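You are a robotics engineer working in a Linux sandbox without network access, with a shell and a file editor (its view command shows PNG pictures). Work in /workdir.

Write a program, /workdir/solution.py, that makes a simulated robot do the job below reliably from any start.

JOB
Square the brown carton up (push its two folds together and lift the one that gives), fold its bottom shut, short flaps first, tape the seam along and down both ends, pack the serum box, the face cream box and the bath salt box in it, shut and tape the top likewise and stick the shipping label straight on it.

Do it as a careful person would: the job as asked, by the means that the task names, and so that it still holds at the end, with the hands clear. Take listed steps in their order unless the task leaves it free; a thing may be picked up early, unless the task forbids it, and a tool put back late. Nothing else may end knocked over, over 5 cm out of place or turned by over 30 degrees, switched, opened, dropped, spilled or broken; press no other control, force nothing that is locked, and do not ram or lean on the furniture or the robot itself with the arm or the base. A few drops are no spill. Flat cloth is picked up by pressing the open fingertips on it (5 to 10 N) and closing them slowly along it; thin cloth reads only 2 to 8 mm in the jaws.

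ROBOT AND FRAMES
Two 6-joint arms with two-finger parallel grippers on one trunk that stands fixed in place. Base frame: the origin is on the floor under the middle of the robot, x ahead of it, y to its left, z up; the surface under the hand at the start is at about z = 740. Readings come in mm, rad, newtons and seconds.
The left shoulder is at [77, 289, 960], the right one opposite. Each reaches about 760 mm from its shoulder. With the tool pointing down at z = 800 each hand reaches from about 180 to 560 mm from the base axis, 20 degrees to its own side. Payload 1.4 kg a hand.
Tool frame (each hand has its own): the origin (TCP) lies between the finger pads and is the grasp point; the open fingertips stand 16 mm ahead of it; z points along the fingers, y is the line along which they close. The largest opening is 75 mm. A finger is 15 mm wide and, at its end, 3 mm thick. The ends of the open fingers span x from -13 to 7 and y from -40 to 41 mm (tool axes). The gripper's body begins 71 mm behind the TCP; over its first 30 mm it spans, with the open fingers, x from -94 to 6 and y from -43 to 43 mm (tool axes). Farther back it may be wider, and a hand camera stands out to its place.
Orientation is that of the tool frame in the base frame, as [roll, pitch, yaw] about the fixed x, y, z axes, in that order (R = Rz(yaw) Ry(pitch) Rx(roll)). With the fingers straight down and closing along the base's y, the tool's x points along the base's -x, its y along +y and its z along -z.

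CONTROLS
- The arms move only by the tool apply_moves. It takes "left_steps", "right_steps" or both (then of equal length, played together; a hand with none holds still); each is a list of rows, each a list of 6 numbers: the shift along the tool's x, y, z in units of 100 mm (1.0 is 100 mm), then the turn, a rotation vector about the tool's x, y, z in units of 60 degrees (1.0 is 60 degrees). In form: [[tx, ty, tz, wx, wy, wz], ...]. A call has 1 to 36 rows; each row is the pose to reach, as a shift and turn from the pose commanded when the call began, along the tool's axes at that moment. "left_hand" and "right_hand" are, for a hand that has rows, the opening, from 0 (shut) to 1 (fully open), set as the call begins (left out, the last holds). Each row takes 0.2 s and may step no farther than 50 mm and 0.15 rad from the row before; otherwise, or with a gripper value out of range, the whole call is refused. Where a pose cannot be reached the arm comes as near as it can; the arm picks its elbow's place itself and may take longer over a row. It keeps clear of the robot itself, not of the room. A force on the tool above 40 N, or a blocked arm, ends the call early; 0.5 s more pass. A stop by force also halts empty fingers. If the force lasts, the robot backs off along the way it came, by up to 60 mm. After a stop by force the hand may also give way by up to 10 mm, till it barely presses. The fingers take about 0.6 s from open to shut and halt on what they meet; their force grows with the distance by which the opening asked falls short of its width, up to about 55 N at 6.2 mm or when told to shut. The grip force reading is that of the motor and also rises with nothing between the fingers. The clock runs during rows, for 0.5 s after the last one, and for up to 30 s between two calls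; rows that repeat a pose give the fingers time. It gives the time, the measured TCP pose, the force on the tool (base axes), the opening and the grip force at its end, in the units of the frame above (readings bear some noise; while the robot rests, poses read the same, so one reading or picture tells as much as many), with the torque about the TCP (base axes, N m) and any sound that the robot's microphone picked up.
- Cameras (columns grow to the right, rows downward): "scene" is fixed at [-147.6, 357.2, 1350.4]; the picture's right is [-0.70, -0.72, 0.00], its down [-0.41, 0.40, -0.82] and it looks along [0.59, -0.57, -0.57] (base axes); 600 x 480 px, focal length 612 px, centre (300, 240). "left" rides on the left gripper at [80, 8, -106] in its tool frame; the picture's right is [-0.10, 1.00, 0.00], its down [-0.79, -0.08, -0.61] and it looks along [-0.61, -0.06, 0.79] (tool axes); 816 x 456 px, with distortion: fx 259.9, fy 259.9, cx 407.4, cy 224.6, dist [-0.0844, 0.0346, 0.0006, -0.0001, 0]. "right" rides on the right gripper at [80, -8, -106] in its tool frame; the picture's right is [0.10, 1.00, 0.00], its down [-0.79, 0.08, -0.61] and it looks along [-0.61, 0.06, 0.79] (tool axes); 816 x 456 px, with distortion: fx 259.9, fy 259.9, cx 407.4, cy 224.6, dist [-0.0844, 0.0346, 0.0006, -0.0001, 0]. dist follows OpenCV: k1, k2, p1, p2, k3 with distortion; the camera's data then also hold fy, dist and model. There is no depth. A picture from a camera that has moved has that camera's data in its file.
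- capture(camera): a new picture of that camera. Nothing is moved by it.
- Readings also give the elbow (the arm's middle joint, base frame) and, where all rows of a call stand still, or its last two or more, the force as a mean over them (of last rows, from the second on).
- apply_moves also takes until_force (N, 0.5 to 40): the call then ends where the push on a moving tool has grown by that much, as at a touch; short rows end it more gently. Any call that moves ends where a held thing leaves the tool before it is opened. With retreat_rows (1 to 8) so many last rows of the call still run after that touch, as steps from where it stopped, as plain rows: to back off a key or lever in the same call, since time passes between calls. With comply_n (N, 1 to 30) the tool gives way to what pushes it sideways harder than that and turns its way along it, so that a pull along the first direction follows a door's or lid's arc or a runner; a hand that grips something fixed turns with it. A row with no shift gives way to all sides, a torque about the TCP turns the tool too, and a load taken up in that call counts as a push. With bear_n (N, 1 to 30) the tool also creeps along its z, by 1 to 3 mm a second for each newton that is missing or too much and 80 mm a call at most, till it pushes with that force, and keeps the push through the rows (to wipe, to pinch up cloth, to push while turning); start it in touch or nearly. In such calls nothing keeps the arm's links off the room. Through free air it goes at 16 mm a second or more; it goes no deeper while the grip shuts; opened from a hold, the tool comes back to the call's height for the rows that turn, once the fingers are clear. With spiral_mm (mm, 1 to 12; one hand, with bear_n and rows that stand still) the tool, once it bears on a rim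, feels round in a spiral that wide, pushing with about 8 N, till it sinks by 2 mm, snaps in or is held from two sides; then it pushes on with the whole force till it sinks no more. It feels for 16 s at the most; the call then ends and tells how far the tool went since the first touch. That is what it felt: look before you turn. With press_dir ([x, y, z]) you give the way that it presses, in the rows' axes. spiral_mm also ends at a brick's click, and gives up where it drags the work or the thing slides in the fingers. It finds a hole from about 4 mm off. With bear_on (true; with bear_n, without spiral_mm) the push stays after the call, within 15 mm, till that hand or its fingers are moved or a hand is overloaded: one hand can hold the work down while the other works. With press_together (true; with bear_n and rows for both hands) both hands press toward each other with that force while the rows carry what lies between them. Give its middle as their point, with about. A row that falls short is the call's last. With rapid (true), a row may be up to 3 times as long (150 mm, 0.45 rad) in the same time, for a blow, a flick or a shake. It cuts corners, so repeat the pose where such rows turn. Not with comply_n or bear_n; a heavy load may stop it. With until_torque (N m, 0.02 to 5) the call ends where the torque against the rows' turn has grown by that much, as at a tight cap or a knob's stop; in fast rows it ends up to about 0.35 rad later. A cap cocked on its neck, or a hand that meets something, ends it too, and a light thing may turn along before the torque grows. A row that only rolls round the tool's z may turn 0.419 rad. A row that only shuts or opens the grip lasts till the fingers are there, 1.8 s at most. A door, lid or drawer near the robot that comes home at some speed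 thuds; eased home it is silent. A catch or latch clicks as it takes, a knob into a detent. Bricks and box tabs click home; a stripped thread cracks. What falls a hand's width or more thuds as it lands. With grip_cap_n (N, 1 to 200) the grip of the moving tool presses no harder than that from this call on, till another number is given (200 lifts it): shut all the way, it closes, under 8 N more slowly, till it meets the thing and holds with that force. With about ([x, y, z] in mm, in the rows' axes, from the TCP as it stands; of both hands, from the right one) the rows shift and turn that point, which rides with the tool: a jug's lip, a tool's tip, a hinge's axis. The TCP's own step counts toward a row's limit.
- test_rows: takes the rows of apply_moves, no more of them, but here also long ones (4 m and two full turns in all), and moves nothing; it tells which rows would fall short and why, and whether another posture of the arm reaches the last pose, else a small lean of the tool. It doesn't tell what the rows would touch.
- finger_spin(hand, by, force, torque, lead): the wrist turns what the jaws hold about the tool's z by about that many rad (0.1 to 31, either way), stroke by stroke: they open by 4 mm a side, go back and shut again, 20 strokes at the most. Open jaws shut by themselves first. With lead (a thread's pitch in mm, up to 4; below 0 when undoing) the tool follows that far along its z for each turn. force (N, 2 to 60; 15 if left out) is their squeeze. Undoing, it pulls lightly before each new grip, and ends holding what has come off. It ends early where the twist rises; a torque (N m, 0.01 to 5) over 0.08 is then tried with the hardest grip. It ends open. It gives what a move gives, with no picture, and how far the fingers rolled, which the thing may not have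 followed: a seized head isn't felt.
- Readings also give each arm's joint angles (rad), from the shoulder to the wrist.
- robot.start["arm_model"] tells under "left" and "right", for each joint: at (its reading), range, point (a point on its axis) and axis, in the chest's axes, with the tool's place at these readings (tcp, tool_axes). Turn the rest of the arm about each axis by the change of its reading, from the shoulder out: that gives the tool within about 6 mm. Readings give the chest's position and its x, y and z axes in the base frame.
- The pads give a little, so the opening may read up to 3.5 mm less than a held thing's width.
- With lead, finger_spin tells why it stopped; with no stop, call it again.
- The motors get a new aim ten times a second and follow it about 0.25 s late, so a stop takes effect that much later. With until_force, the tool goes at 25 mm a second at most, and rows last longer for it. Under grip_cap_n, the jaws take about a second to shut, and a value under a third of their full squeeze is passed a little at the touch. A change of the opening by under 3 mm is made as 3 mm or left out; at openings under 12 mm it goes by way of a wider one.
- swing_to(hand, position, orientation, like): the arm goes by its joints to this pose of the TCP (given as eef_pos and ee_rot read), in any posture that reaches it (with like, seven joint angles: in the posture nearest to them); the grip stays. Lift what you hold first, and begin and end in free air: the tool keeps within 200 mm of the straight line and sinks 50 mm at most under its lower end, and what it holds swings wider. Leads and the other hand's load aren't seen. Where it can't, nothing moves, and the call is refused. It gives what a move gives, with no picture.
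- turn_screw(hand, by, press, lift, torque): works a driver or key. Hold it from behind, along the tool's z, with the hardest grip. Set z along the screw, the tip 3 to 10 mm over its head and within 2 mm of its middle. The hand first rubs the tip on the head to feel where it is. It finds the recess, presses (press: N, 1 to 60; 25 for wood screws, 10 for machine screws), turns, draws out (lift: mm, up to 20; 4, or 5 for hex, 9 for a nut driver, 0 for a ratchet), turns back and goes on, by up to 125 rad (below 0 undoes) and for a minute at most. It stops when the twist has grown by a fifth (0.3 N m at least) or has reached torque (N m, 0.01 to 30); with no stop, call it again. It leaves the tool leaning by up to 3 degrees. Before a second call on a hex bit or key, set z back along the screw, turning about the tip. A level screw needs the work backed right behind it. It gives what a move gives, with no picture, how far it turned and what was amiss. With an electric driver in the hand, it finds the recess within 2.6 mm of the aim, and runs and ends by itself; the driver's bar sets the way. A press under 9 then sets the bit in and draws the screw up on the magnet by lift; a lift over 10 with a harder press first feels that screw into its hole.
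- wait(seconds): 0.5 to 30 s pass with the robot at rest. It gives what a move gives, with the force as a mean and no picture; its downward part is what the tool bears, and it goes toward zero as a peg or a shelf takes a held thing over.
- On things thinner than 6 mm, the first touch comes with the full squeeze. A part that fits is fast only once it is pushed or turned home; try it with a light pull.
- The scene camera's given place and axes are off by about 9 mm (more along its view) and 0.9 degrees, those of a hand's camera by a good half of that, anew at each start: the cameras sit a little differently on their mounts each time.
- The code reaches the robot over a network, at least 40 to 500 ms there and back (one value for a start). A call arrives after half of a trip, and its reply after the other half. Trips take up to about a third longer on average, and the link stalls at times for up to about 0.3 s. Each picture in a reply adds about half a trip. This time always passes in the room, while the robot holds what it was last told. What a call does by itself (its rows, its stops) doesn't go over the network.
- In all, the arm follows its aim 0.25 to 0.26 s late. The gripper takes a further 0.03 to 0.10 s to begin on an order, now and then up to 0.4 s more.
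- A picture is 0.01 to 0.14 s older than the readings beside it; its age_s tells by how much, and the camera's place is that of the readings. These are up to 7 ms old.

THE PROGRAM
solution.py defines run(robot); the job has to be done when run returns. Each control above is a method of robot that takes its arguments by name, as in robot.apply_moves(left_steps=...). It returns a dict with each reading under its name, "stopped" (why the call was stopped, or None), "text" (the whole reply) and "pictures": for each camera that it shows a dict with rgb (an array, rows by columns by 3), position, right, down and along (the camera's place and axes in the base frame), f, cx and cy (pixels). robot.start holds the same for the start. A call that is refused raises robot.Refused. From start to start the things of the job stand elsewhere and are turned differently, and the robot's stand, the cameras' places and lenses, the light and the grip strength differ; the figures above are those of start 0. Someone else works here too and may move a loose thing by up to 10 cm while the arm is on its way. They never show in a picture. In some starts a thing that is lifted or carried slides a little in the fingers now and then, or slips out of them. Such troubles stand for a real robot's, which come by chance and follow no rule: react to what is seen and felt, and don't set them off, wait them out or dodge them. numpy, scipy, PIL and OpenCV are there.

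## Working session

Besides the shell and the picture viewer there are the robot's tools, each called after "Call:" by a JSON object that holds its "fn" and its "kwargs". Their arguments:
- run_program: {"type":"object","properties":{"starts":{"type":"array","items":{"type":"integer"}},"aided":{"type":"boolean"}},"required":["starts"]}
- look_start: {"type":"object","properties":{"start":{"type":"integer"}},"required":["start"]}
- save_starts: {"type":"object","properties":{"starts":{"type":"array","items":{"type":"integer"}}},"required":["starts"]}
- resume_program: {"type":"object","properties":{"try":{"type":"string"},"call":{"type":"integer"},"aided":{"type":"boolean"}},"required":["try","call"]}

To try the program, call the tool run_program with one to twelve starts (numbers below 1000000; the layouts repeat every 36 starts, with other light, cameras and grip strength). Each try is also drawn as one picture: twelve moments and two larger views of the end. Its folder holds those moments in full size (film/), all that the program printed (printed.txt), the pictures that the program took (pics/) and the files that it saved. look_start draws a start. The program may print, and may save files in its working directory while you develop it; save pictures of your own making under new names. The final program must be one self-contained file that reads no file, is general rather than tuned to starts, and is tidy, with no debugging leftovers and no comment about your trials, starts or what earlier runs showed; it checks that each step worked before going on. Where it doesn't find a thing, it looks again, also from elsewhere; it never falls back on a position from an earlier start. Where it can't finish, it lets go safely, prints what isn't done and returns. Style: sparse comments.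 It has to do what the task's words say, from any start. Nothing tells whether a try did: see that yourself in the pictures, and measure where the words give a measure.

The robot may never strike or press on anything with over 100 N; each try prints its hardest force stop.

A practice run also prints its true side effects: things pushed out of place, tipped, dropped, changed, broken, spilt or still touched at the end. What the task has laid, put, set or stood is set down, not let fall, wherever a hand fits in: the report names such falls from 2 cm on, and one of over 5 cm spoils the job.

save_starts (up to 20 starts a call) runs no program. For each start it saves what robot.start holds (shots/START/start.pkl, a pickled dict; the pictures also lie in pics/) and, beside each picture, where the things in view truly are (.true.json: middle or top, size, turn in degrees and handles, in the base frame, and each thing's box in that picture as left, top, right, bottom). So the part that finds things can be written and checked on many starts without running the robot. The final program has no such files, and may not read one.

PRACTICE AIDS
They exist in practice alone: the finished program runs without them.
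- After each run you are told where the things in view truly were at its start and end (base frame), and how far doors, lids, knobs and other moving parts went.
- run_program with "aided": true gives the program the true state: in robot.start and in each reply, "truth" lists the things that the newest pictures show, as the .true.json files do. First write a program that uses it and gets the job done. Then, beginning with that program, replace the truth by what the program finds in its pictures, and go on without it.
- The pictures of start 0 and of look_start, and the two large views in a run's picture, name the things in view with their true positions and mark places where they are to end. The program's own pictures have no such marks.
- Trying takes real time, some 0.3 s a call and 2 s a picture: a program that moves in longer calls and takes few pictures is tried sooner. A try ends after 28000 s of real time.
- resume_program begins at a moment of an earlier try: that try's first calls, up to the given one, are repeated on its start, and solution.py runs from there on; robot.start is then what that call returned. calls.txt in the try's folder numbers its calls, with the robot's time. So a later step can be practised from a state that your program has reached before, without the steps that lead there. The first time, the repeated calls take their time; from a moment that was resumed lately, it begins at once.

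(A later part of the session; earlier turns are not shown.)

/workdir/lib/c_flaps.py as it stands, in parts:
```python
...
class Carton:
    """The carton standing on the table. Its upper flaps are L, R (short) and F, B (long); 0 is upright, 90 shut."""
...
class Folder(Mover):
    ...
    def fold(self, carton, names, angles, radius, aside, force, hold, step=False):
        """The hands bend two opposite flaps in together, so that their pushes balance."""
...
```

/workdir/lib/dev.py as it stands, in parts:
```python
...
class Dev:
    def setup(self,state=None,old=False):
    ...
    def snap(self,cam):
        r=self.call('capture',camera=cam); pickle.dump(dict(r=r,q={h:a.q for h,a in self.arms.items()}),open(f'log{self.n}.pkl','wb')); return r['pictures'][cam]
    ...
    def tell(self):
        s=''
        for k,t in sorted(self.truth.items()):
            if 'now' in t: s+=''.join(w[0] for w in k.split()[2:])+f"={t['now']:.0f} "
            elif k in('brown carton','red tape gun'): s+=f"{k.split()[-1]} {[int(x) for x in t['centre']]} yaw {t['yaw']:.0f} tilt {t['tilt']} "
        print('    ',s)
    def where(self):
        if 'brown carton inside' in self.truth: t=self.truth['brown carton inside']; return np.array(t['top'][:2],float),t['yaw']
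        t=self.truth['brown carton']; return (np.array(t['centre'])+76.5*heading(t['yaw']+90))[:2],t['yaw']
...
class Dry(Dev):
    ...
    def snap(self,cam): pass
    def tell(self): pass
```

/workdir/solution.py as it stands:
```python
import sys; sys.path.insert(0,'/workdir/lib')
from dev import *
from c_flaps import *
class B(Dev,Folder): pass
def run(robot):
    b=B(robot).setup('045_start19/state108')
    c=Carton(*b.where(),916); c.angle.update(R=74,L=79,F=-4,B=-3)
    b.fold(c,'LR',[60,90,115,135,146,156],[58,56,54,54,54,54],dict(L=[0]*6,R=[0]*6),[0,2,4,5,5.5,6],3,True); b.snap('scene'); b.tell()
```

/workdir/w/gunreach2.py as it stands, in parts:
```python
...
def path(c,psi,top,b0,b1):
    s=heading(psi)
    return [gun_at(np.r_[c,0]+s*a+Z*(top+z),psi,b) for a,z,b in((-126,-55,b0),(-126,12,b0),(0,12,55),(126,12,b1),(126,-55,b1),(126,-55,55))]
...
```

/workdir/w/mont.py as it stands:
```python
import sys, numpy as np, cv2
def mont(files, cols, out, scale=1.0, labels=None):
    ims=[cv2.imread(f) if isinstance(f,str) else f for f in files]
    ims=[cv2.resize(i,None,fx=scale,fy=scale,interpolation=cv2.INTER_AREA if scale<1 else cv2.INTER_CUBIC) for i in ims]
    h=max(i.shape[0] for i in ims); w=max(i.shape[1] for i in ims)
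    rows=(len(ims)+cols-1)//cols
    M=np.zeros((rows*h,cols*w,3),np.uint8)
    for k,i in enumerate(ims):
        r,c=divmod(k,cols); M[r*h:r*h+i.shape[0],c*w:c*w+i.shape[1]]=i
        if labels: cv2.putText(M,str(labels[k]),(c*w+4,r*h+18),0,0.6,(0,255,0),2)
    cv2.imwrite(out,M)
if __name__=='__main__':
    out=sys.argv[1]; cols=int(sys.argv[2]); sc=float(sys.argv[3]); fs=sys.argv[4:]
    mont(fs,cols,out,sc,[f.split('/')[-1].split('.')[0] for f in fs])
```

```bash
cd /workdir; cat lib/a_geom.py lib/b_motion.py
```

```text
import itertools

import cv2
import numpy as np
from scipy.optimize import least_squares
from scipy.spatial.transform import Rotation

HANDS = ("left", "right")
OTHER = {"left": "right", "right": "left"}
SIDE = {"left": 1.0, "right": -1.0}
X, Y, Z = np.eye(3)
TABLE = 740.0


# ---------------------------------------------------------------- geometry

def unit(v):
    v = np.asarray(v, float)
    return v / np.linalg.norm(v, axis=-1, keepdims=True)


def dot(a, b):
    return (a * b).sum(-1)


def rot(axis, deg):
    v = unit(axis) * np.radians(np.asarray(deg, float))[..., None]
    return Rotation.from_rotvec(v.reshape(-1, 3)).as_matrix().reshape(v.shape[:-1] + (3, 3))


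def rotvec(R):
    return Rotation.from_matrix(R.reshape(-1, 3, 3)).as_rotvec().reshape(R.shape[:-1])


def pose(p=(0, 0, 0), R=np.eye(3)):
    p, R = np.asarray(p, float), np.asarray(R, float)
    T = np.zeros(np.broadcast_shapes(p.shape[:-1], R.shape[:-2]) + (4, 4))
    T[..., :3, :3], T[..., :3, 3], T[..., 3, 3] = R, p, 1.0
    return T


def inv(T):
    return np.linalg.inv(T)


def put(T, pts):
    return np.asarray(pts, float) @ T[:3, :3].T + T[:3, 3]


def spun(R, v):
    return (R[..., :3, :3] @ np.asarray(v, float)[..., None])[..., 0]


def frame(z, x):
    """Axes with the given z, and x as near to the given one as can be."""
    z = unit(z)
    x = unit(x - z * dot(np.asarray(x, float), z)[..., None])
    z = np.broadcast_to(z, x.shape)
    return np.stack([x, np.cross(z, x), z], -1)


def heading(deg):
    a = np.radians(deg)
    return np.stack([np.cos(a), np.sin(a), 0.0 * a], -1)


def bearing(v):
    return float(np.degrees(np.arctan2(v[1], v[0])))


def wrap(deg, period=360.0):
    return (deg + period / 2) % period - period / 2


def shifted(T, d):
    return pose(T[..., :3, 3] + d, T[..., :3, :3])


def blend(A, B, s):
    R = A[:3, :3] @ Rotation.from_rotvec(s * rotvec(A[:3, :3].T @ B[:3, :3])).as_matrix()
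    return pose(A[:3, 3] + s * (B[:3, 3] - A[:3, 3]), R)


def apart(A, B):
    """Distance and angle between poses."""
    cos = ((A[..., :3, :3] * B[..., :3, :3]).sum((-1, -2)) - 1) / 2
    return np.linalg.norm(B[..., :3, 3] - A[..., :3, 3], axis=-1), np.arccos(np.clip(cos, -1, 1))


def orientations(axis, upto, step=12, rolls=20):
    """Tool orientations whose fingers lie within upto degrees of axis."""
    F = frame(axis, np.array([-1.0, 0.013, -0.7]))
    zs = [F[:, 2]]
    for t in np.radians(np.arange(step, upto + 1, step)):
        a = np.linspace(0, 2 * np.pi, max(4, int(2 * np.pi * np.sin(t) / np.radians(step))), endpoint=False)
        zs += list(np.c_[np.sin(t) * np.cos(a), np.sin(t) * np.sin(a), np.full(len(a), np.cos(t))] @ F.T)
    return (frame(np.array(zs), F[:, 0] + 0.01)[:, None] @ rot(Z, np.arange(0, 360, rolls))).reshape(-1, 3, 3)


# ---------------------------------------------------------------- the arm

Q_LO = np.array([-2.583, -1.536, 0.035, -1.536, 0.035, -2.059])
Q_HI = np.array([3.019, 2.059, 3.054, 1.536, 3.107, 2.059])
UPPER, FORE, FORE_BEND = 264.0, float(np.hypot(245.0, 60.0)), float(np.arctan2(60.0, 245.0))
WRIST, HAND_LEN, HAND_OFF = 74.0, 166.3, 44.0
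TIP = np.array([1.0, 0.0, 16.0])
TIP_CORNERS = np.array([[x, y, 16.0] for x in (7, -5) for y in (2, -2)])


def root(hand):
    return np.array([60.0, 300.0 * SIDE[hand], 960.0])


def links(hand, q):
    """Points on the six joint axes, the axes, and the tool's pose."""
    s = SIDE[hand]
    q1, q2, q3, q4, q5, q6 = (np.asarray(q)[..., i, None] for i in range(6))
    e = np.cos(q1) * X - s * np.sin(q1) * Y
    n = np.cos(q1) * Y + s * np.sin(q1) * X
    along = lambda a: np.sin(a) * e + np.cos(a) * Z
    shoulder = root(hand) + 20.0 * e
    elbow = shoulder + UPPER * along(q2)
    wrist = elbow + FORE * along(q2 + q3 - FORE_BEND)
    d = along(q2 + q3 + q4)
    centre = wrist + WRIST * d
    b = s * (q5 - np.pi / 2)
    z, y0 = np.cos(b) * d + np.sin(b) * n, np.cos(b) * n - np.sin(b) * d
    k = np.cross(n, d)
    x = np.cos(q6) * k - s * np.sin(q6) * y0
    T = pose(centre + HAND_LEN * z + HAND_OFF * x, np.stack([x, np.cross(z, x), z], -1))
    points = np.stack([root(hand) + 0 * e, shoulder, elbow, wrist, centre, centre], -2)
    return points, np.stack([-s * Z + 0 * e, n, n, n, -s * k, -s * z], -2), T


def fk(hand, q):
    return links(hand, q)[2]


def ik(hand, T):
    """Joint angles for a tool pose, and the reach to spare in units of 100 mm."""
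    s = SIDE[hand]
    x, z = T[..., :3, 0], T[..., :3, 2]
    v = T[..., :3, 3] - HAND_LEN * z - HAND_OFF * x - root(hand)
    yaw = np.arctan2(v[..., 1], v[..., 0])
    e, n = heading(np.degrees(yaw)), heading(np.degrees(yaw) + 90)
    b = np.arcsin(np.clip(dot(z, n), -1, 1))
    a4 = np.arctan2(dot(z, e), z[..., 2]) % (2 * np.pi)
    d = np.sin(a4)[..., None] * e + np.cos(a4)[..., None] * Z
    r, h = dot(v, e) - 20.0 - WRIST * np.sin(a4), v[..., 2] - WRIST * np.cos(a4)
    reach = np.hypot(r, h)
    bend = np.arccos(np.clip((reach ** 2 - UPPER ** 2 - FORE ** 2) / (2 * UPPER * FORE), -1, 1))
    q2 = np.arctan2(r, h) - np.arctan2(FORE * np.sin(bend), UPPER + FORE * np.cos(bend))
    q3 = bend + FORE_BEND
    y0 = np.cos(b)[..., None] * n - np.sin(b)[..., None] * d
    roll = np.arctan2(dot(x, y0), dot(x, np.cross(y0, z)))
    return np.stack([-s * yaw, q2, q3, a4 - q2 - q3, np.pi / 2 + s * b, -s * roll], -1), (UPPER + FORE - 4.0 - reach) / 100.0


def hand_balls(opening):
    """Spheres (x, y, z, radius) round the hand in its tool frame; the first four are the fingertips."""
    finger = [(7, 2, 16), (-5, 2, 16), (7, 6, -10), (-22, 6, -10), (8, 15, -32), (-42, 15, -28), (-66, 20, -39),
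              (-92, 24, -45), (8, 25, -60), (-42, 25, -60), (-92, 24, -65)]
    balls = [(x, s * (opening / 2 + y), z, 0) for x, y, z in finger for s in (-1, 1)]
    balls += [(x, y, -85, 15) for x in (-8, -44, -80) for y in (-32, 0, 32)]
    balls += [(-44, 0, -120, 36), (-44, 0, -166, 46), (85, 0, -122, 24), (50, 0, -125, 9), (20, 0, -125, 9)]
    return np.array(balls, float)


def box(p, R, half):
    return pose(p, R), np.asarray(half, float)


def box_gap(balls, T, half):
    d = np.abs((balls[..., :3] - T[:3, 3].astype(np.float32)) @ T[:3, :3].astype(np.float32)) - half.astype(np.float32)
    out = np.maximum(d, 0)
    return np.sqrt(np.einsum("...i,...i", out, out)) + np.minimum(np.maximum(np.maximum(d[..., 0], d[..., 1]), d[..., 2]), 0) - balls[..., 3]


def clearance(balls, boxes):
    gap = np.full(balls.shape[:-2], 200.0)
    for T, half in boxes:
        gap = np.minimum(gap, box_gap(balls, T, half).min(-1))
    return gap


def ball_gap(A, B):
    a, b = A[..., :3] - np.float32([400, 0, 900]), B[..., :3] - np.float32([400, 0, 900])
    d2 = dot(a, a)[..., :, None] + dot(b, b)[..., None, :] - 2 * a @ np.swapaxes(b, -1, -2)
    return (np.sqrt(np.maximum(d2, 0)) - A[..., :, None, 3] - B[..., None, :, 3]).min((-1, -2))


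TRUNK = [box([0, 0, 700], np.eye(3), [135, 360, 200])] + [box([60, y, 950], np.eye(3), [60, 60, 60]) for y in (-300, 300)]
TOP = [box([600, 0, TABLE - 50], np.eye(3), [450, 1200, 50])]
from a_geom import *


# ---------------------------------------------------------------- moving

STIFFNESS = np.array([80.0, 80, 80, 10, 10, 10])
STICTION = np.array([.005, .012, .011, .010, .008, .007])
NO_FORCE = np.zeros(3)


class Failed(Exception):
    pass


class Arm:
    """One arm: its calibration, what it was told, and what it holds."""

    def __init__(self, hand):
        self.hand = hand
        self.base, self.offset, self.mount = np.eye(4), np.zeros(6), np.eye(4)
        self.q = self.read = self.command = self.aim = None
        self.opening = self.width = 75.0
        self.push, self.play = NO_FORCE, np.zeros(6)
        self.release()

    def hold(self, balls, weight=0.0, centre=NO_FORCE):
        self.held, self.weight, self.centre = balls, weight, centre

    def release(self):
        self.hold(np.zeros((0, 4)))

    def tool(self, q):
        return self.base @ fk(self.hand, q + self.offset)

    @property
    def at(self):
        return self.tool(self.q)

    @property
    def goal(self):
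        return self.tool(self.aim)

    def solve(self, T):
        """Joint readings for a true tool pose, and their least distance to a limit."""
        q, spare = ik(self.hand, inv(self.base) @ T)
        q = q - self.offset
        return q, np.minimum(np.minimum(q - Q_LO, Q_HI - q).min(-1), 3 * spare)

    def balls(self, q, opening=None, held=True):
        """Spheres round the hand, what it holds and, last of all, five along the forearm."""
        points, _, T = links(self.hand, q + self.offset)
        B = hand_balls(self.width if opening is None else opening)
        B = np.r_[B, self.held] if held else B
        k = np.linspace(0, 1, 5)[:, None]
        P = np.concatenate([B[:, :3] @ np.swapaxes(T[..., :3, :3], -1, -2) + T[..., None, :3, 3],
                            points[..., 3:4, :] * (1 - k) + points[..., 2:3, :] * k], -2)
        radii = np.broadcast_to(np.r_[B[:, 3], 46, 38, 38, 45, 55][:, None], P.shape[:-1] + (1,))
        return np.concatenate([put(self.base, P), radii], -1).astype(np.float32)

    def lag(self, q, force):
        """How far the soft joints give under a force of the tool and the weight that it carries."""
        points, axes, T = links(self.hand, q)
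        torque = np.cross(axes, (T[:3, 3] - points) / 1000) @ force
        return (torque + self.weight * np.cross(axes, (put(T, self.centre) - points) / 1000)[:, 2]) / STIFFNESS

    def order(self, q, force):
        self.play = np.clip(self.play + 1.5 * (q - self.aim), -STICTION, STICTION)
        self.aim, self.push = q, force
        return fk(self.hand, np.clip(q + self.play + self.lag(q, force), Q_LO + .01, Q_HI - .01))

    def exerted(self):
        """The force of the tool, by how far the joints trail their command."""
        idle = self.lag(self.q, NO_FORCE)
        J = np.array([self.lag(self.q, e) - idle for e in np.eye(3)]).T
        return np.linalg.lstsq(J, ik(self.hand, self.command)[0] - self.q - self.play - idle, rcond=None)[0]


class Mover:
    def __init__(self, robot):
        self.robot = robot
        self.arms = {h: Arm(h) for h in HANDS}
        self.left, self.right = self.arms["left"], self.arms["right"]
        self.rng = np.random.default_rng(0)
        self.note(robot.start)
        for arm in self.arms.values():
            arm.command, arm.aim = arm.read, arm.q

    def note(self, reply):
        for h, arm in self.arms.items():
            if h + "_eef_pos" in reply:
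                arm.read = pose(reply[h + "_eef_pos"], Rotation.from_euler("xyz", reply[h + "_ee_rot"]).as_matrix())
                arm.q, arm.opening = np.delete(reply[h + "_joint angles"], 2), reply[h + "_opening"]
        return reply

    def call(self, name, **args):
        return self.note(getattr(self.robot, name)(**args))

    def play(self, paths, grips=None, hold=0, fast=False, **options):
        """Runs lists of (joint readings, force) as rows. False if the robot cut them short."""
        grips = grips or {}
        paths = {h: paths.get(h) or [(self.arms[h].aim, self.arms[h].push)] for h in {*paths, *grips}}
        count = max(map(len, paths.values())) + hold
        raw = {h: [self.arms[h].command] + [self.arms[h].order(*p[min(i, len(p) - 1)]) for i in range(count)]
               for h, p in paths.items()}
        limit = np.array([49.0, 0.148]) * (3 if fast else 1)
        rows = {h: [] for h in raw}
        for i in range(count):
            parts = int(max(np.max(apart(p[i], p[i + 1]) / limit) for p in raw.values())) + 1
            for h, p in raw.items():
                rows[h] += [blend(p[i], p[i + 1], (j + 1) / parts) for j in range(parts)]
        if fast:
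            options["rapid"] = True
        for first in range(0, len(next(iter(rows.values()))), 36):
            args = dict(options)
            for h, p in rows.items():
                arm, part = self.arms[h], p[first:first + 36]
                D = inv(arm.command) @ np.array(part)
                args[h + "_steps"] = np.c_[D[:, :3, 3] / 100, rotvec(D[:, :3, :3]) / (np.pi / 3)].tolist()
                arm.command = part[-1]
                if h in grips and not first:
                    args[h + "_hand"], arm.width = grips[h] / 75.0, grips[h]
            reply = self.call("apply_moves", **args)
            if reply["stopped"] or "out of reach" in reply["text"]:
                for arm in map(self.arms.get, rows):
                    arm.command, arm.aim, arm.push, arm.play = arm.read, arm.q, NO_FORCE, np.zeros(6)
                return False
        return True

    def go(self, mm=35.0, rad=0.12, rows=1, grips=None, hold=0, options=None, **goals):
        """Straight moves, in step for both hands, through lists of poses or of (pose, force)."""
        legs = {}
        for h, G in goals.items():
            G = [g if isinstance(g, tuple) else (g, NO_FORCE) for g in (G if isinstance(G, list) else [G])]
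            legs[h] = [(self.arms[h].goal, self.arms[h].push)] + G
        paths = {h: [] for h in legs}
        for i in range(max(map(len, legs.values()), default=1) - 1):
            moving = {h: L[i:i + 2] for h, L in legs.items() if i + 1 < len(L)}
            n = max([rows] + [int(np.ceil(np.max(apart(a[0], b[0]) / np.array([mm, rad])))) for a, b in moving.values()])
            for h, ((A, f), (B, g)) in moving.items():
                for s in np.arange(1, n + 1) / n:
                    paths[h].append((self.arms[h].solve(blend(A, B, s))[0], f + (g - f) * s))
        return self.play(paths, grips, hold, **(options or {}))

    def curve(self, arm, goal, boxes, other, opening, margin=25.0):
        """A joint-space curve to goal that keeps off the boxes and the other arm, and how badly it fails to."""
        s = np.linspace(0, 1, 25)[:, None]
        line, bows = arm.aim + s * (goal - arm.aim), np.c_[3 * s * (1 - s) ** 2, 3 * s * s * (1 - s)]

        def gaps(Q):
            B = arm.balls(Q, opening)
            gap = np.minimum(clearance(B, boxes), clearance(B[..., :-3, :], TRUNK))
            return B, gap if other is None else np.minimum(gap, ball_gap(B, other) - 12)

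        ends, end_gaps = gaps(line[[0, -1]])

        def cost(bend):
            Q = np.clip(line + bows @ bend, np.minimum(Q_LO + .05, line), np.maximum(Q_HI - .05, line))
            Q[..., 2] = np.maximum(Q[..., 2], np.minimum(0.55, line[:, 2]))
            B, gap = gaps(Q)
            away = [np.linalg.norm(B[..., ::6, :3] - e[::6, :3], axis=-1).min(-1) for e in ends]
            need = np.minimum(margin, np.minimum(end_gaps[0] + 0.15 * away[0], end_gaps[1] + 0.15 * away[1]) - 2)
            T = fk(arm.hand, Q)
            mm, rad = apart(T[..., 1:, :, :], T[..., :-1, :, :])
            short = np.maximum(need - gap, 0)
            return np.maximum(mm / 45, rad / 0.14).sum(-1) + short.sum(-1) + 2 * short.max(-1), short.max(-1), Q

        best = [c[0] for c in cost(np.zeros((1, 2, 6)))]
        for attempt in range(4):
            if best[1] < 4 + 2 * attempt:
                break
            mean, spread = np.zeros((2, 6)), np.full((2, 6), 0.3 + 0.15 * attempt)
            for _ in range(7):
                bend = mean + spread * self.rng.standard_normal((40, 2, 6))
                bend[0] = mean
                total, short, Q = cost(bend)
                elite = np.argsort(total)[:6]
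                mean, spread = bend[elite].mean(0), 0.5 * spread + 0.4 * bend[elite].std(0)
                if total[elite[0]] < best[0]:
                    best = [total[elite[0]], short[elite[0]], Q[elite[0]]]
        return best[2], best[1]

    def travel(self, boxes, grips=None, speed=1.0, **goals):
        """Free moves round the obstacles, of both hands at once where they can pass each other."""
        grips = grips or {}
        wide = {h: max(arm.width, grips.get(h, 0)) for h, arm in self.arms.items()}
        goal = {h: self.arms[h].solve(T)[0] for h, T in goals.items()}
        shape = lambda h, q: self.arms[h].balls(q, wide[h])
        if len(goal) == 2:
            plan = {h: self.curve(self.arms[h], goal[h], boxes, None, wide[h]) for h in HANDS}
            gap = ball_gap(*(shape(h, plan[h][0]) for h in HANDS))
            if gap.min() < min(35, gap[0] - 2, gap[-1] - 2):
                first = max(HANDS, key=lambda h: ball_gap(shape(h, plan[h][0]), shape(OTHER[h], self.arms[OTHER[h]].aim)).min())
                return all(self.travel(boxes, {k: v for k, v in grips.items() if k == h}, speed, **{h: goals[h]})
                           for h in (first, OTHER[first]))
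        else:
            plan = {h: self.curve(self.arms[h], goal[h], boxes, shape(OTHER[h], self.arms[OTHER[h]].aim), wide[h]) for h in goal}
        if max(short for _, short in plan.values()) > 18:
            raise Failed("no free way for the arm")
        steps = [apart(T[1:], T[:-1]) for T in (fk(h, Q) for h, (Q, _) in plan.items())]
        time = np.r_[0, np.cumsum(np.max([np.maximum(mm / 45, rad / 0.135) for mm, rad in steps], 0) / speed + 1e-6)]
        when = np.linspace(0, time[-1], int(time[-1]) + 2)[1:]
        paths = {h: [(q, NO_FORCE) for q in np.array([np.interp(when, time, c) for c in Q.T]).T] for h, (Q, _) in plan.items()}
        return self.play(paths, grips, fast=speed > 1)
```

```bash
cd /workdir; cat lib/c_flaps.py lib/dev.py; cat /tmp/d.py
```

```text
from b_motion import *


# ---------------------------------------------------------------- the carton

OPPOSITE = dict(L="R", R="L", F="B", B="F")
FOLDER = dict(L="left", B="left", R="right", F="right")


class Carton:
    """The carton standing on the table. Its upper flaps are L, R (short) and F, B (long); 0 is upright, 90 shut."""

    def __init__(self, centre, yaw, rim):
        self.centre, self.yaw, self.rim = np.array(centre[:2], float), yaw, rim
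        self.angle = dict.fromkeys("LRFB", 0.0)

    @property
    def u(self):
        return heading(self.yaw)

    @property
    def v(self):
        return heading(self.yaw + 90)

    def point(self, u, v, up=0.0):
        return np.r_[self.centre, self.rim + up] + u * self.u + v * self.v

    def hinge(self, name):
        """Middle of the hinge, the way out, and half the hinge's length."""
        out, far, half = dict(L=(-self.u, 111.5, 73), R=(self.u, 111.5, 73), F=(-self.v, 76.5, 110), B=(self.v, 76.5, 110))[name]
        return self.point(0, 0) + far * out, out, half

    def flap_axes(self, name, angle):
        """Direction from the hinge to the free edge, and the outer normal."""
        out, a = self.hinge(name)[1], np.radians(np.asarray(angle, float))[..., None]
        return np.cos(a) * Z - np.sin(a) * out, np.cos(a) * out + np.sin(a) * Z

    def flap(self, name, angle=None):
        at, _, half = self.hinge(name)
        d, n = self.flap_axes(name, self.angle[name] if angle is None else angle)
        return box(at + 37.5 * d, frame(n, d), [37.5, half, 2])

    def wall(self, name):
        at, out, half = self.hinge(name)
        height = (self.rim - TABLE) / 2
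        return box(at - height * Z, frame(out, Z), [height, half + 2, 2])

    def parts(self, but=""):
        return [self.wall(k) for k in "LRFB" if k.lower() not in but] + [self.flap(k) for k in "LRFB" if k not in but]

    def bulk(self):
        top = self.rim + 75 * max(np.cos(np.radians(min(self.angle[k], 90))) for k in "LRFB")
        return [box(np.r_[self.centre, (top + TABLE) / 2], rot(Z, self.yaw), [113.5, 78.5, (top - TABLE) / 2])] + \
            [self.flap(k) for k in "LRFB" if self.angle[k] < -4]


def crease_moment(angle, half):
    """About what a flap takes to bend, in N mm."""
    return half * np.interp(angle, [0, 16, 50, 120], [0, 2.1, 3.0, 3.4])


class Ways:
    """Candidate tool paths (candidates x keys) of one arm, scored by their worst margin; 1 is ample."""

    def __init__(self, arm, T, opening=0.0, held=True):
        q, room = arm.solve(T)
        keep = np.argsort(-room.min(1))[:max(int((room.min(1) > 0.08).sum()), 10)]
        self.arm, self.T, self.index = arm, T[keep], keep
        self.balls = arm.balls(q[keep], opening, held)
        self.margins = {"reach": room[keep].min(1) / 0.25, "trunk": clearance(self.balls[..., :-3, :], TRUNK).min(1) / 25}
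        self.bonus = -0.12 * np.abs(q[keep, 0] - arm.aim).max(-1)

    def clear(self, name, boxes, mm, keys=slice(None), first=0):
        self.margins[name] = clearance(self.balls[:, keys, first:], boxes).min(1) / mm
        return self.prune()

    def slope(self, touched, keys, give=0.0):
        """The fingers have to stand off what their tips touch."""
        far = np.minimum(np.linalg.norm(hand_balls(0)[4:, :3] - TIP, axis=1), 70)
        gaps = [box_gap(self.balls[:, k, 4:4 + len(far)], *b) / far for k, b in zip(keys, touched)]
        self.margins["slope"] = (np.min(gaps, (0, 2)) + give) / 0.25
        return self.prune()

    def score(self):
        M = np.array(list(self.margins.values()))
        return np.minimum(M.min(0), 1.3) + 0.2 * np.minimum(M, 2).mean(0) + self.bonus

    def prune(self, count=600):
        keep = np.argsort(-self.score())[:count]
        self.T, self.balls, self.index, self.bonus = self.T[keep], self.balls[keep], self.index[keep], self.bonus[keep]
        self.margins = {k: m[keep] for k, m in self.margins.items()}
        return self

    def margin(self, i=0):
        return min(m[i] for m in self.margins.values())


def best_pair(a, b, keys=(-1,)):
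    """The best two ways of the two arms that keep apart."""
    ia, ib = (np.unique(np.geomspace(1, len(w.T), 36).astype(int) - 1) for w in (a, b))
    A, B = (w.balls[i][:, [min(k, w.T.shape[1] - 1) for k in keys], ::2] for w, i in ((a, ia), (b, ib)))
    gap = np.array([ball_gap(one, B).min(1) for one in A])
    sa, sb = a.score()[ia][:, None], b.score()[ib][None]
    i, j = np.unravel_index(np.argmax(np.minimum(np.minimum(sa, sb), (gap - 15) / 22) + 0.3 * (sa + sb)), gap.shape)
    if DEBUG: print('   pair gap', gap[i, j].round(), [{k: round(float(m[n]), 1) for k, m in w.margins.items()} for w, n in ((a, ia[i]), (b, ib[j]))])
    return a.T[ia[i]], b.T[ib[j]]

DEBUG = True
POINTING = orientations(-Z, 96)


def fingertip_paths(points, normals, turns=None, facing=0.15):
    """Poses of shut fingers whose tips touch a surface at the points, in all orientations that face it."""
    R = POINTING[:, None] if turns is None else (turns[:, None] @ POINTING[None, :, None]).reshape(-1, len(points), 3, 3)
    R = np.broadcast_to(R, (len(R), len(points), 3, 3))
    R = R[(dot(R[..., 2], normals) < -facing).all(1)]
    tips = TIP_CORNERS @ np.swapaxes(R, -1, -2)
    middle = tips.mean(2)
    sunk = dot(tips, normals[:, None]).min(-1) - dot(middle, normals)
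    return pose(points - middle - sunk[..., None] * normals, R)


class Folder(Mover):
    things = {}

    def room(self, *but):
        return TOP + [b for name, b in self.things.items() if name not in but]

    def spread(self, carton, angle=-28.0):
        """Bends both long flaps outward, so that the short ones pass between them."""
        ways, angles = {}, np.array([0.0, 0.0, angle])
        for name in "BF":
            at, out, _ = carton.hinge(name)
            d, n = carton.flap_axes(name, angles)
            T = fingertip_paths(at + 56 * d - 2 * n, -n, facing=-0.25)
            T[:, 0, :3, 3] += 36 * Z - 18 * out
            w = Ways(self.arms[FOLDER[name]], T).slope([carton.flap(name, a) for a in angles[1:]], (1, 2), 0.3)
            ways[name] = w.clear("carton", carton.parts(name), 15).clear("room", self.room(), 25)
        paths = dict(zip("BF", best_pair(ways["B"], ways["F"], (0, 1))))
        self.travel(self.room() + carton.bulk(), dict.fromkeys(HANDS, 0), **{FOLDER[k]: T[0] for k, T in paths.items()})
        out = {k: carton.hinge(k)[1] for k in paths}
        self.go(mm=14, hold=3, **{FOLDER[k]: [shifted(T[0], -36 * Z), T[1], (T[2], 4.5 * out[k])] for k, T in paths.items()})
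        self.show('spread')
        self.go(**{FOLDER[k]: [shifted(T[1], -10 * out[k]), T[0]] for k, T in paths.items()})
        carton.angle.update(F=0.3 * angle, B=0.3 * angle)

    def fold(self, carton, names, angles, radius, aside, force, hold, step=False):
        """The hands bend two opposite flaps in together, so that their pushes balance."""
        ways, normals = {}, {}
        angles, radius = np.array(angles, float), np.array(radius, float)
        last = len(angles) - 1
        for name in names:
            at, out, _ = carton.hinge(name)
            d, n = carton.flap_axes(name, angles)
            turns = rot(np.cross(out, Z), np.array([0.1, 0.25, 0.4])[:, None] * (angles - angles[-1]))
            T = fingertip_paths(at + np.outer(aside[name], carton.u) + radius[:, None] * d + 2 * n, n, turns, 0.05)
            w = Ways(self.arms[FOLDER[name]], T)
            w.bonus -= 0.6 * np.maximum(-w.T[:, 1, :3, 2] @ out - 0.45, 0)
            w.slope([carton.flap(name, a) for a in angles], range(last + 1))
            ways[name] = w.clear("carton", carton.parts(names), 12, first=4).clear("room", self.room(), 25, [0, last])
            normals[name] = n
        paths = dict(zip(names, best_pair(*ways.values(), (last - 2, last))))
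        self.travel(self.room() + carton.bulk(), dict.fromkeys(HANDS, 0),
                    **{FOLDER[k]: shifted(T[0], 30 * normals[k][0]) for k, T in paths.items()})
        G = {FOLDER[k]: list(zip(T, -normals[k] * np.array(force)[:, None])) for k, T in paths.items()}
        if step:
            for i in range(last + 1):
                self.go(mm=11, hold=1, **{h: g[i] for h, g in G.items()}); self.show(str(angles[i]))
                if i: self.snap('right'); self.tell()
        else:
            self.go(mm=11, hold=hold, **G); self.show('folded'); self.snap('right'); self.tell()
        rest = 0.6 * angles[-1]
        back = {k: [P for P, a in zip(T, angles) if a > rest - 20][::-1] for k, T in paths.items()}
        self.go(**{FOLDER[k]: T + [shifted(T[-1], (carton.rim + 92 - put(T[-1], TIP)[2]) * Z)] for k, T in back.items()})
        carton.angle.update(dict.fromkeys(names, rest))
"""Development-only helpers: fixed calibration, state saving, printing."""
import sys, pickle, time
sys.path.insert(0,'/workdir/w'); sys.path.insert(0,'/workdir/src')
from b_motion import *
class Dev:
    def setup(self,state=None,old=False):
        import cal19
        self.n=0; self.truth={t['name']:t for t in self.robot.start.get('truth',[])}
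        if state and not old:
            d=pickle.load(open('/workdir/runs/'+state+'.pkl','rb')); self.__dict__.update(d); return self
        for h,a in self.arms.items(): a.base,a.offset,a.mount=cal19.BASE[h],cal19.OFF[h],cal19.MNT[h]
        if state:
            s=pickle.load(open('/workdir/runs/'+state+'.pkl','rb')); self.n=s['n']; self.note(s['last']); self.t=s['last']['t']
            for h,a in self.arms.items():
                a.command,a.aim,a.play,a.push=s['cmd'][h],a.solve(s['goal'][h])[0],s['play'][h],s['load'][h][:3]; a.width=a.opening
                a.weight,a.centre=s['carry'][h]
        return self
    def call(self,name,**args):
        r=super().call(name,**args); self.n+=1; self.t=r.get('t')
        if r.get('truth'): self.truth={t['name']:t for t in r['truth']}
        extra=[l for l in r['text'].split('\n') if l and not l.startswith(('left_','right_','chest','t:')) and 'allow a turn' not in l and name!='capture']
        if r['stopped'] or extra: print('   #',self.n,r['stopped'],[e[:200] for e in extra])
        self.force={h:np.array(r.get(h+'_mean force',r.get(h+'_contact_force',[0,0,0]))) for h in HANDS}
        self.save(); return r
    def play(self,*a,**k):
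        r=super().play(*a,**k); self.save(); return r
    def save(self):
        pickle.dump({k:v for k,v in self.__dict__.items() if k not in('robot',)},open(f'state{self.n}.pkl','wb'))
    def snap(self,cam):
        r=self.call('capture',camera=cam); pickle.dump(dict(r=r,q={h:a.q for h,a in self.arms.items()}),open(f'log{self.n}.pkl','wb')); return r['pictures'][cam]
    def show(self,tag=''):
        s=f'[{self.n}] t={self.t} {tag}'
        for h,a in self.arms.items():
            s+=f' | {h[0]} p={np.round(a.at[:3,3]).astype(int).tolist()} e={np.round(a.at[:3,3]-a.goal[:3,3]).astype(int).tolist()}/{np.degrees(apart(a.at,a.goal)[1]):.0f} W={np.round(a.exerted()).astype(int).tolist()} o={a.opening}'
        print(s.replace(', ',','))
    def tell(self):
        s=''
        for k,t in sorted(self.truth.items()):
            if 'now' in t: s+=''.join(w[0] for w in k.split()[2:])+f"={t['now']:.0f} "
            elif k in('brown carton','red tape gun'): s+=f"{k.split()[-1]} {[int(x) for x in t['centre']]} yaw {t['yaw']:.0f} tilt {t['tilt']} "
        print('    ',s)
    def where(self):
        if 'brown carton inside' in self.truth: t=self.truth['brown carton inside']; return np.array(t['top'][:2],float),t['yaw']
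        t=self.truth['brown carton']; return (np.array(t['centre'])+76.5*heading(t['yaw']+90))[:2],t['yaw']
class Stub:
    """kinematic stand-in for dry runs"""
    def __init__(s):
        s.start=pickle.load(open('/workdir/shots/19/start.pkl','rb')); s.rows=0
class Dry(Dev):
    """no robot: arms arrive where they're told"""
    rows=0
    def call(self,name,**args):
        if name=='apply_moves':
            k=max(len(v) for kk,v in args.items() if kk.endswith('_steps')); self.rows+=k; self.t=round((self.t or 0)+k*.2+.9,1); self.n+=1
            for a in self.arms.values(): a.q=a.aim
        return {'stopped':None,'text':'','pictures':{c:None for c in('left','right','scene')}}
    def save(self): pass
    def snap(self,cam): pass
    def tell(self): pass
import sys; sys.path.insert(0,'/workdir')
import solution as S
from solution import *
class D(Dry,*B.__bases__[1:]): pass
S.B=D; t=time.time(); run(Stub()); print(time.time()-t)
```

Call:
{"fn": "resume_program", "kwargs": {"try": "045_start19", "call": 108, "aided": true}}

```text
start 19: the program ran to its end; ended at 249 s after 14 calls; force stops 0; side effects: none; picture: runs/047_start19/film.png
truly, at the start (base frame, mm): brown carton middle [385.0, -148.0, 742.0], turned -75.0 degrees; serum box middle [257.0, 189.0, 759.0], turned 96.0 degrees; brown carton inside top [342.0, -159.0, 818.0], turned -75.0 degrees; face cream box middle [382.0, 232.0, 760.0], turned -85.0 degrees; bath salt box middle [360.0, 64.0, 756.0], turned 33.0 degrees; shipping label middle [539.0, 130.0, 815.0], turned -88.0 degrees; brown carton left bottom flap middle [294.0, -136.0, 748.0], turned to 0.0 degrees (shut 90.0, open 0.0); brown carton front bottom flap middle [299.0, -171.0, 742.0], turned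 to 0.0 degrees (shut 90.0, open 0.0); brown carton left wall middle [375.0, -114.0, 748.0], turned to 2.0 degrees (shut 90.0, open 0.0); brown carton left top flap middle [457.0, -91.0, 748.0], turned to 0.0 degrees (shut 90.0, open 0.0); brown carton back bottom flap middle [339.0, -316.0, 751.0], turned to 0.0 degrees (shut 90.0, open 0.0); brown carton front top flap middle [470.0, -124.0, 742.0], turned to 0.0 degrees (shut 90.0, open 0.0); brown carton back wall middle [424.0, -292.0, 751.0], turned to 178.0 degrees (shut 90.0, open 0.0); brown carton right bottom flap middle [352.0, -348.0, 744.0], turned to -0.0 degrees (shut 90.0, open 0.0); brown carton back top flap middle [510.0, -269.0, 751.0], turned to 0.0 degrees (shut 90.0, open 0.0); red tape gun middle [435.0, -466.0, 769.0], turned 4.0 degrees
truly, at the end (base frame, mm): brown carton middle [341.0, -172.0, 866.0], turned -61.0 degrees; serum box middle [257.0, 189.0, 759.0], turned 96.0 degrees; brown carton inside top [408.0, -135.0, 911.0], turned -61.0 degrees; bath salt box middle [360.0, 64.0, 756.0], turned 33.0 degrees; shipping label middle [539.0, 130.0, 815.0], turned -88.0 degrees; brown carton left bottom flap middle [373.0, -74.0, 915.0], turned to 86.9 degrees (shut 90.0, open 0.0); brown carton right bottom flap middle [446.0, -202.0, 913.0], turned to 89.7 degrees (shut 90.0, open 0.0); brown carton front bottom flap middle [339.0, -173.0, 955.0], turned to -3.4 degrees (shut 90.0, open 0.0); brown carton back bottom flap middle [480.0, -102.0, 955.0], turned to -2.8 degrees (shut 90.0, open 0.0); brown carton left wall middle [356.0, -40.0, 866.0], turned to 87.7 degrees (shut 90.0, open 0.0); brown carton right wall middle [464.0, -236.0, 866.0], turned to 87.7 degrees (shut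 90.0, open 0.0); brown carton back wall middle [478.0, -103.0, 866.0], turned to 92.3 degrees (shut 90.0, open 0.0); brown carton left top flap middle [356.0, -40.0, 782.0], turned to 1.2 degrees (shut 90.0, open 0.0); brown carton right top flap middle [463.0, -236.0, 782.0], turned to -0.0 degrees (shut 90.0, open 0.0); brown carton front top flap middle [341.0, -172.0, 778.0], turned to 0.1 degrees (shut 90.0, open 0.0); brown carton back top flap middle [478.0, -103.0, 778.0], turned to 0.8 degrees (shut 90.0, open 0.0)
truly, parts that move: brown carton left bottom flap turns from 90 (shut) to 0 (open) degrees: 0 at the start, 0 to 149.5 on the way, 86.9 at the end; brown carton front bottom flap turns from 90 (shut) to 0 (open) degrees: 0 at the start, -4.7 to 0 on the way, -3.4 at the end; brown carton left wall turns from 90 (shut) to 0 (open) degrees: 2 at the start, 2 to 87.7 on the way, 87.7 at the end; brown carton left top flap turns from 90 (shut) to 0 (open) degrees: 0 at the start, 0 to 1.2 on the way, 1.2 at the end; brown carton back bottom flap turns from 90 (shut) to 0 (open) degrees: 0 at the start, -2.8 to 0 on the way, -2.8 at the end; brown carton front top flap turns from 90 (shut) to 0 (open) degrees: 0 at the start, -0.1 to 0.2 on the way, 0.1 at the end; brown carton back wall turns from 90 (shut) to 0 (open) degrees: 178 at the start, 92.3 to 178 on the way, 92.3 at the end; brown carton right bottom flap turns from 90 (shut) to 0 (open) degrees: -0 at the start, -0 to 157.7 on the way, 89.7 at the end
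   pair gap 28.0 [{'reach': 1.3, 'trunk': 3.4, 'slope': 0.4, 'carton': 0.2, 'room': 5.0}, {'reach': 1.5, 'trunk': 8.0, 'slope': 0.8, 'carton': 0.9, 'room': 5.1}]
[110] t=235.6 60.0 | l p=[364,-75,960] e=[-2,0,-1]/0 W=[0,0,0] o=0.0 | r p=[436,-195,962] e=[-2,-1,-2]/0 W=[0,0,1] o=0.0
[111] t=237.3 90.0 | l p=[367,-79,928] e=[-4,6,-6]/2 W=[0,-1,-2] o=0.0 | r p=[431,-188,933] e=[-3,-2,-2]/1 W=[0,0,-1] o=0.0
     carton [341, -172, 866] yaw -61 tilt 90 bbf=-3 btf=1 bw=93 fbf=-5 ftf=-0 lbf=93 ltf=1 lw=87 rbf=89 rtf=-0 rw=87 
[113] t=239.5 115.0 | l p=[364,-75,906] e=[-5,7,-6]/2 W=[0,1,-3] o=0.0 | r p=[431,-193,912] e=[-5,-3,-2]/1 W=[1,-1,-3] o=0.0
     carton [340, -172, 866] yaw -61 tilt 90 bbf=-3 btf=1 bw=93 fbf=-5 ftf=0 lbf=123 ltf=1 lw=87 rbf=111 rtf=-0 rw=87 
[115] t=241.6 135.0 | l p=[361,-71,899] e=[-5,5,4]/2 W=[0,2,-6] o=0.0 | r p=[438,-203,893] e=[-2,-7,-6]/2 W=[1,-2,-1] o=0.0
     carton [340, -172, 866] yaw -61 tilt 90 bbf=-3 btf=1 bw=93 fbf=-4 ftf=0 lbf=134 ltf=1 lw=87 rbf=135 rtf=-0 rw=87 
[117] t=243.4 146.0 | l p=[359,-67,897] e=[-4,4,9]/1 W=[0,3,-6] o=0.0 | r p=[444,-211,888] e=[1,-9,-3]/2 W=[1,-2,-1] o=0.0
     carton [340, -172, 866] yaw -61 tilt 90 bbf=-3 btf=1 bw=92 fbf=-4 ftf=0 lbf=141 ltf=1 lw=88 rbf=146 rtf=-0 rw=88 
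[119] t=245.2 156.0 | l p=[356,-62,896] e=[-4,2,14]/1 W=[0,4,-7] o=0.0 | r p=[447,-219,883] e=[1,-11,-3]/2 W=[2,-3,-1] o=0.0
     carton [340, -172, 866] yaw -61 tilt 90 bbf=-3 btf=1 bw=92 fbf=-4 ftf=0 lbf=150 ltf=1 lw=88 rbf=158 rtf=-0 rw=88 
     carton [341, -172, 866] yaw -61 tilt 90 bbf=-3 btf=1 bw=92 fbf=-3 ftf=0 lbf=87 ltf=1 lw=88 rbf=90 rtf=-0 rw=88
```

```bash
cd /workdir; tail -4 runs/047_start19/calls.txt
cat > solution.py <<'E'
import sys; sys.path.insert(0,'/workdir/lib')
from dev import *
from c_flaps import *
class B(Dev,Folder): pass
def run(robot):
    b=B(robot).setup('047_start19/state122')
    c=Carton(*b.where(),916); c.angle.update(R=90,L=87,F=-3,B=-3)
    b.fold(c,'BF',[-3,12,25,45,68,92],[56,56,56,58,56,50],dict(B=[-25,-25,-25,-30,-50,-65],F=[-25,-25,-25,-20,0,15]),[0,5,6,5,5,7],3,True); b.snap('scene'); b.tell()
E
ls runs/047_start19/state*; python /tmp/d.py
```

```text
119 245.2 s apply_moves
120 245.5 s capture
121 248.8 s apply_moves
122 249.1 s capture
runs/047_start19/state109.pkl
runs/047_start19/state110.pkl
runs/047_start19/state111.pkl
runs/047_start19/state112.pkl
runs/047_start19/state113.pkl
runs/047_start19/state114.pkl
runs/047_start19/state115.pkl
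runs/047_start19/state116.pkl
runs/047_start19/state117.pkl
runs/047_start19/state118.pkl
runs/047_start19/state119.pkl
runs/047_start19/state120.pkl
runs/047_start19/state121.pkl
runs/047_start19/state122.pkl
   pair gap 46.0 [{'reach': 1.7, 'trunk': 7.3, 'slope': 1.2, 'carton': 1.2, 'room': 5.2}, {'reach': 2.2, 'trunk': 6.0, 'slope': 1.7, 'carton': 1.9, 'room': 7.1}]
[125] t=6.5 -3.0 | l p=[474,-59,982] e=[0,0,0]/0 W=[0,0,0] o=0.0 | r p=[318,-162,986] e=[0,0,0]/0 W=[0,0,0] o=0.0
[126] t=8.0 12.0 | l p=[460,-67,983] e=[0,0,0]/0 W=[-4,-2,-1] o=0.0 | r p=[332,-154,987] e=[0,0,0]/0 W=[4,2,-1] o=0.0
[127] t=9.5 25.0 | l p=[447,-74,981] e=[0,0,0]/0 W=[-5,-3,-3] o=0.0 | r p=[344,-147,984] e=[0,0,0]/0 W=[5,3,-3] o=0.0
[128] t=11.2 45.0 | l p=[427,-79,973] e=[0,0,0]/0 W=[-3,-2,-4] o=0.0 | r p=[364,-142,974] e=[0,0,0]/0 W=[3,2,-4] o=0.0
[129] t=12.9 68.0 | l p=[404,-69,953] e=[0,0,0]/0 W=[-2,-1,-5] o=0.0 | r p=[385,-154,955] e=[0,0,0]/0 W=[2,1,-5] o=0.0
[130] t=14.6 92.0 | l p=[395,-57,931] e=[0,0,0]/0 W=[0,0,-7] o=0.0 | r p=[392,-167,934] e=[0,0,0]/0 W=[0,0,-7] o=0.0
1.0231842994689941
```

Call:
{"fn": "resume_program", "kwargs": {"try": "047_start19", "call": 122, "aided": true}}

```text
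start 19: the program ran to its end; ended at 270 s after 15 calls; force stops 0; side effects: none; picture: runs/048_start19/film.png
truly, at the start (base frame, mm): brown carton middle [385.0, -148.0, 742.0], turned -75.0 degrees; serum box middle [257.0, 189.0, 759.0], turned 96.0 degrees; brown carton inside top [342.0, -159.0, 818.0], turned -75.0 degrees; face cream box middle [382.0, 232.0, 760.0], turned -85.0 degrees; bath salt box middle [360.0, 64.0, 756.0], turned 33.0 degrees; shipping label middle [539.0, 130.0, 815.0], turned -88.0 degrees; brown carton left bottom flap middle [294.0, -136.0, 748.0], turned to 0.0 degrees (shut 90.0, open 0.0); brown carton front bottom flap middle [299.0, -171.0, 742.0], turned to 0.0 degrees (shut 90.0, open 0.0); brown carton left wall middle [375.0, -114.0, 748.0], turned to 2.0 degrees (shut 90.0, open 0.0); brown carton left top flap middle [457.0, -91.0, 748.0], turned to 0.0 degrees (shut 90.0, open 0.0); brown carton back bottom flap middle [339.0, -316.0, 751.0], turned to 0.0 degrees (shut 90.0, open 0.0); brown carton front top flap middle [470.0, -124.0, 742.0], turned to 0.0 degrees (shut 90.0, open 0.0); brown carton back wall middle [424.0, -292.0, 751.0], turned to 178.0 degrees (shut 90.0, open 0.0); brown carton right bottom flap middle [352.0, -348.0, 744.0], turned to -0.0 degrees (shut 90.0, open 0.0); brown carton back top flap middle [510.0, -269.0, 751.0], turned to 0.0 degrees (shut 90.0, open 0.0); red tape gun middle [435.0, -466.0, 769.0], turned 4.0 degrees
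truly, at the end (base frame, mm): brown carton middle [349.0, -211.0, 866.0], turned -37.0 degrees; serum box middle [257.0, 189.0, 759.0], turned 96.0 degrees; brown carton inside top [395.0, -150.0, 911.0], turned -37.0 degrees; face cream box middle [382.0, 232.0, 760.0], turned -85.0 degrees; bath salt box middle [360.0, 64.0, 756.0], turned 33.0 degrees; shipping label middle [539.0, 130.0, 815.0], turned -88.0 degrees; brown carton back bottom flap middle [442.0, -99.0, 954.0], turned to 12.7 degrees (shut 90.0, open 0.0); brown carton front bottom flap middle [366.0, -188.0, 943.0], turned to 47.8 degrees (shut 90.0, open 0.0); brown carton left bottom flap middle [338.0, -108.0, 914.0], turned to 89.4 degrees (shut 90.0, open 0.0); brown carton right bottom flap middle [457.0, -195.0, 913.0], turned to 89.7 degrees (shut 90.0, open 0.0); brown carton back wall middle [447.0, -93.0, 866.0], turned to 92.6 degrees (shut 90.0, open 0.0); brown carton left wall middle [309.0, -84.0, 866.0], turned to 87.4 degrees (shut 90.0, open 0.0); brown carton right wall middle [487.0, -220.0, 866.0], turned to 87.4 degrees (shut 90.0, open 0.0); brown carton left top flap middle [310.0, -84.0, 782.0], turned to 1.2 degrees (shut 90.0, open 0.0); brown carton front top flap middle [349.0, -211.0, 778.0], turned to 0.7 degrees (shut 90.0, open 0.0); brown carton right top flap middle [487.0, -220.0, 782.0], turned to -0.0 degrees (shut 90.0, open 0.0)
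truly, parts that move: brown carton left bottom flap turns from 90 (shut) to 0 (open) degrees: 0 at the start, 0 to 149.5 on the way, 89.4 at the end; brown carton front bottom flap turns from 90 (shut) to 0 (open) degrees: 0 at the start, -4.7 to 90.3 on the way, 47.8 at the end; brown carton left wall turns from 90 (shut) to 0 (open) degrees: 2 at the start, 2 to 92.4 on the way, 87.4 at the end; brown carton left top flap turns from 90 (shut) to 0 (open) degrees: 0 at the start, 0 to 1.2 on the way, 1.2 at the end; brown carton back bottom flap turns from 90 (shut) to 0 (open) degrees: 0 at the start, -2.8 to 32 on the way, 12.7 at the end; brown carton front top flap turns from 90 (shut) to 0 (open) degrees: 0 at the start, -0.1 to 4.7 on the way, 0.7 at the end; brown carton back wall turns from 90 (shut) to 0 (open) degrees: 178 at the start, 87.6 to 178 on the way, 92.6 at the end; brown carton right bottom flap turns from 90 (shut) to 0 (open) degrees: -0 at the start, -0 to 157.7 on the way, 89.7 at the end
   pair gap 46.0 [{'reach': 1.7, 'trunk': 7.3, 'slope': 1.2, 'carton': 1.2, 'room': 5.2}, {'reach': 2.2, 'trunk': 6.0, 'slope': 1.7, 'carton': 1.9, 'room': 7.1}]
[125] t=256.4 -3.0 | l p=[474,-59,980] e=[0,0,-2]/0 W=[0,0,0] o=0.0 | r p=[318,-163,985] e=[0,-2,-1]/0 W=[0,0,0] o=0.0
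[126] t=257.9 12.0 | l p=[458,-67,980] e=[-2,0,-3]/1 W=[-4,-2,-1] o=0.0 | r p=[334,-155,985] e=[2,-1,-1]/0 W=[4,2,0] o=0.0
     carton [342, -170, 866] yaw -62 tilt 90 bbf=14 bw=92 fbf=10 ftf=0 lbf=87 lw=88 rbf=90 rtf=-0 rw=88 
[128] t=259.8 25.0 | l p=[449,-71,978] e=[2,3,-3]/1 W=[-5,-3,-2] o=0.0 | r p=[343,-150,984] e=[-1,-2,0]/1 W=[5,3,-3] o=0.0
     carton [342, -170, 866] yaw -62 tilt 90 bbf=21 bw=92 fbf=19 ftf=0 lbf=87 lw=88 rbf=90 rtf=-0 rw=88 
[130] t=261.9 45.0 | l p=[441,-75,976] e=[14,5,3]/3 W=[-5,-3,-4] o=0.0 | r p=[359,-145,975] e=[-5,-2,0]/1 W=[4,2,-4] o=0.0
     carton [341, -170, 866] yaw -62 tilt 90 bbf=29 bw=92 fbf=39 ftf=1 lbf=88 lw=88 rbf=90 rtf=-0 rw=88 
[132] t=264.1 68.0 | l p=[429,-72,972] e=[25,-3,19]/6 W=[-5,-1,-6] o=0.0 | r p=[367,-143,958] e=[-18,11,2]/5 W=[5,-2,-6] o=0.0
     carton [337, -173, 866] yaw -62 tilt 90 bbf=32 bw=90 fbf=61 ftf=5 lbf=88 lw=90 rbf=90 rtf=-0 rw=90 gun [402, -561, 769] yaw 45 tilt 0 
[134] t=266.2 92.0 | l p=[412,-42,923] e=[18,15,-8]/5 W=[-3,-1,-5] o=0.0 | r p=[369,-166,934] e=[-23,1,0]/6 W=[3,-1,-8] o=0.0
     carton [338, -206, 866] yaw -53 tilt 90 bbf=12 bw=88 fbf=90 ftf=3 lbf=90 lw=92 rbf=90 rtf=-0 rw=92 gun [402, -561, 769] yaw 45 tilt 0 
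     carton [349, -211, 866] yaw -37 tilt 90 bbf=13 bw=93 fbf=48 ftf=1 lbf=89 ltf=1 lw=87 rbf=90 rtf=-0 rw=87
```

```bash
cd /workdir; cat w/last.sh; bash w/last.sh 2 0.9; ls runs/048_start19/pics
```

```text
#!/bin/bash
# montage of the newest run's pictures: last.sh cols scale [count] [pattern]
d=$(ls -d /workdir/runs/* | tail -1); echo $d
python3 /workdir/w/mont.py /workdir/w/a.png $1 $2 $(ls $d/pics/*${4}.png | grep -v '/000_' | tail -${3:-12})
/workdir/runs/048_start19
170_scene.json
170_scene.png
175_right.json
175_right.png
177_right.json
177_right.png
179_right.json
179_right.png
182_right.json
182_right.png
184_right.json
184_right.png
186_scene.json
186_scene.png
```

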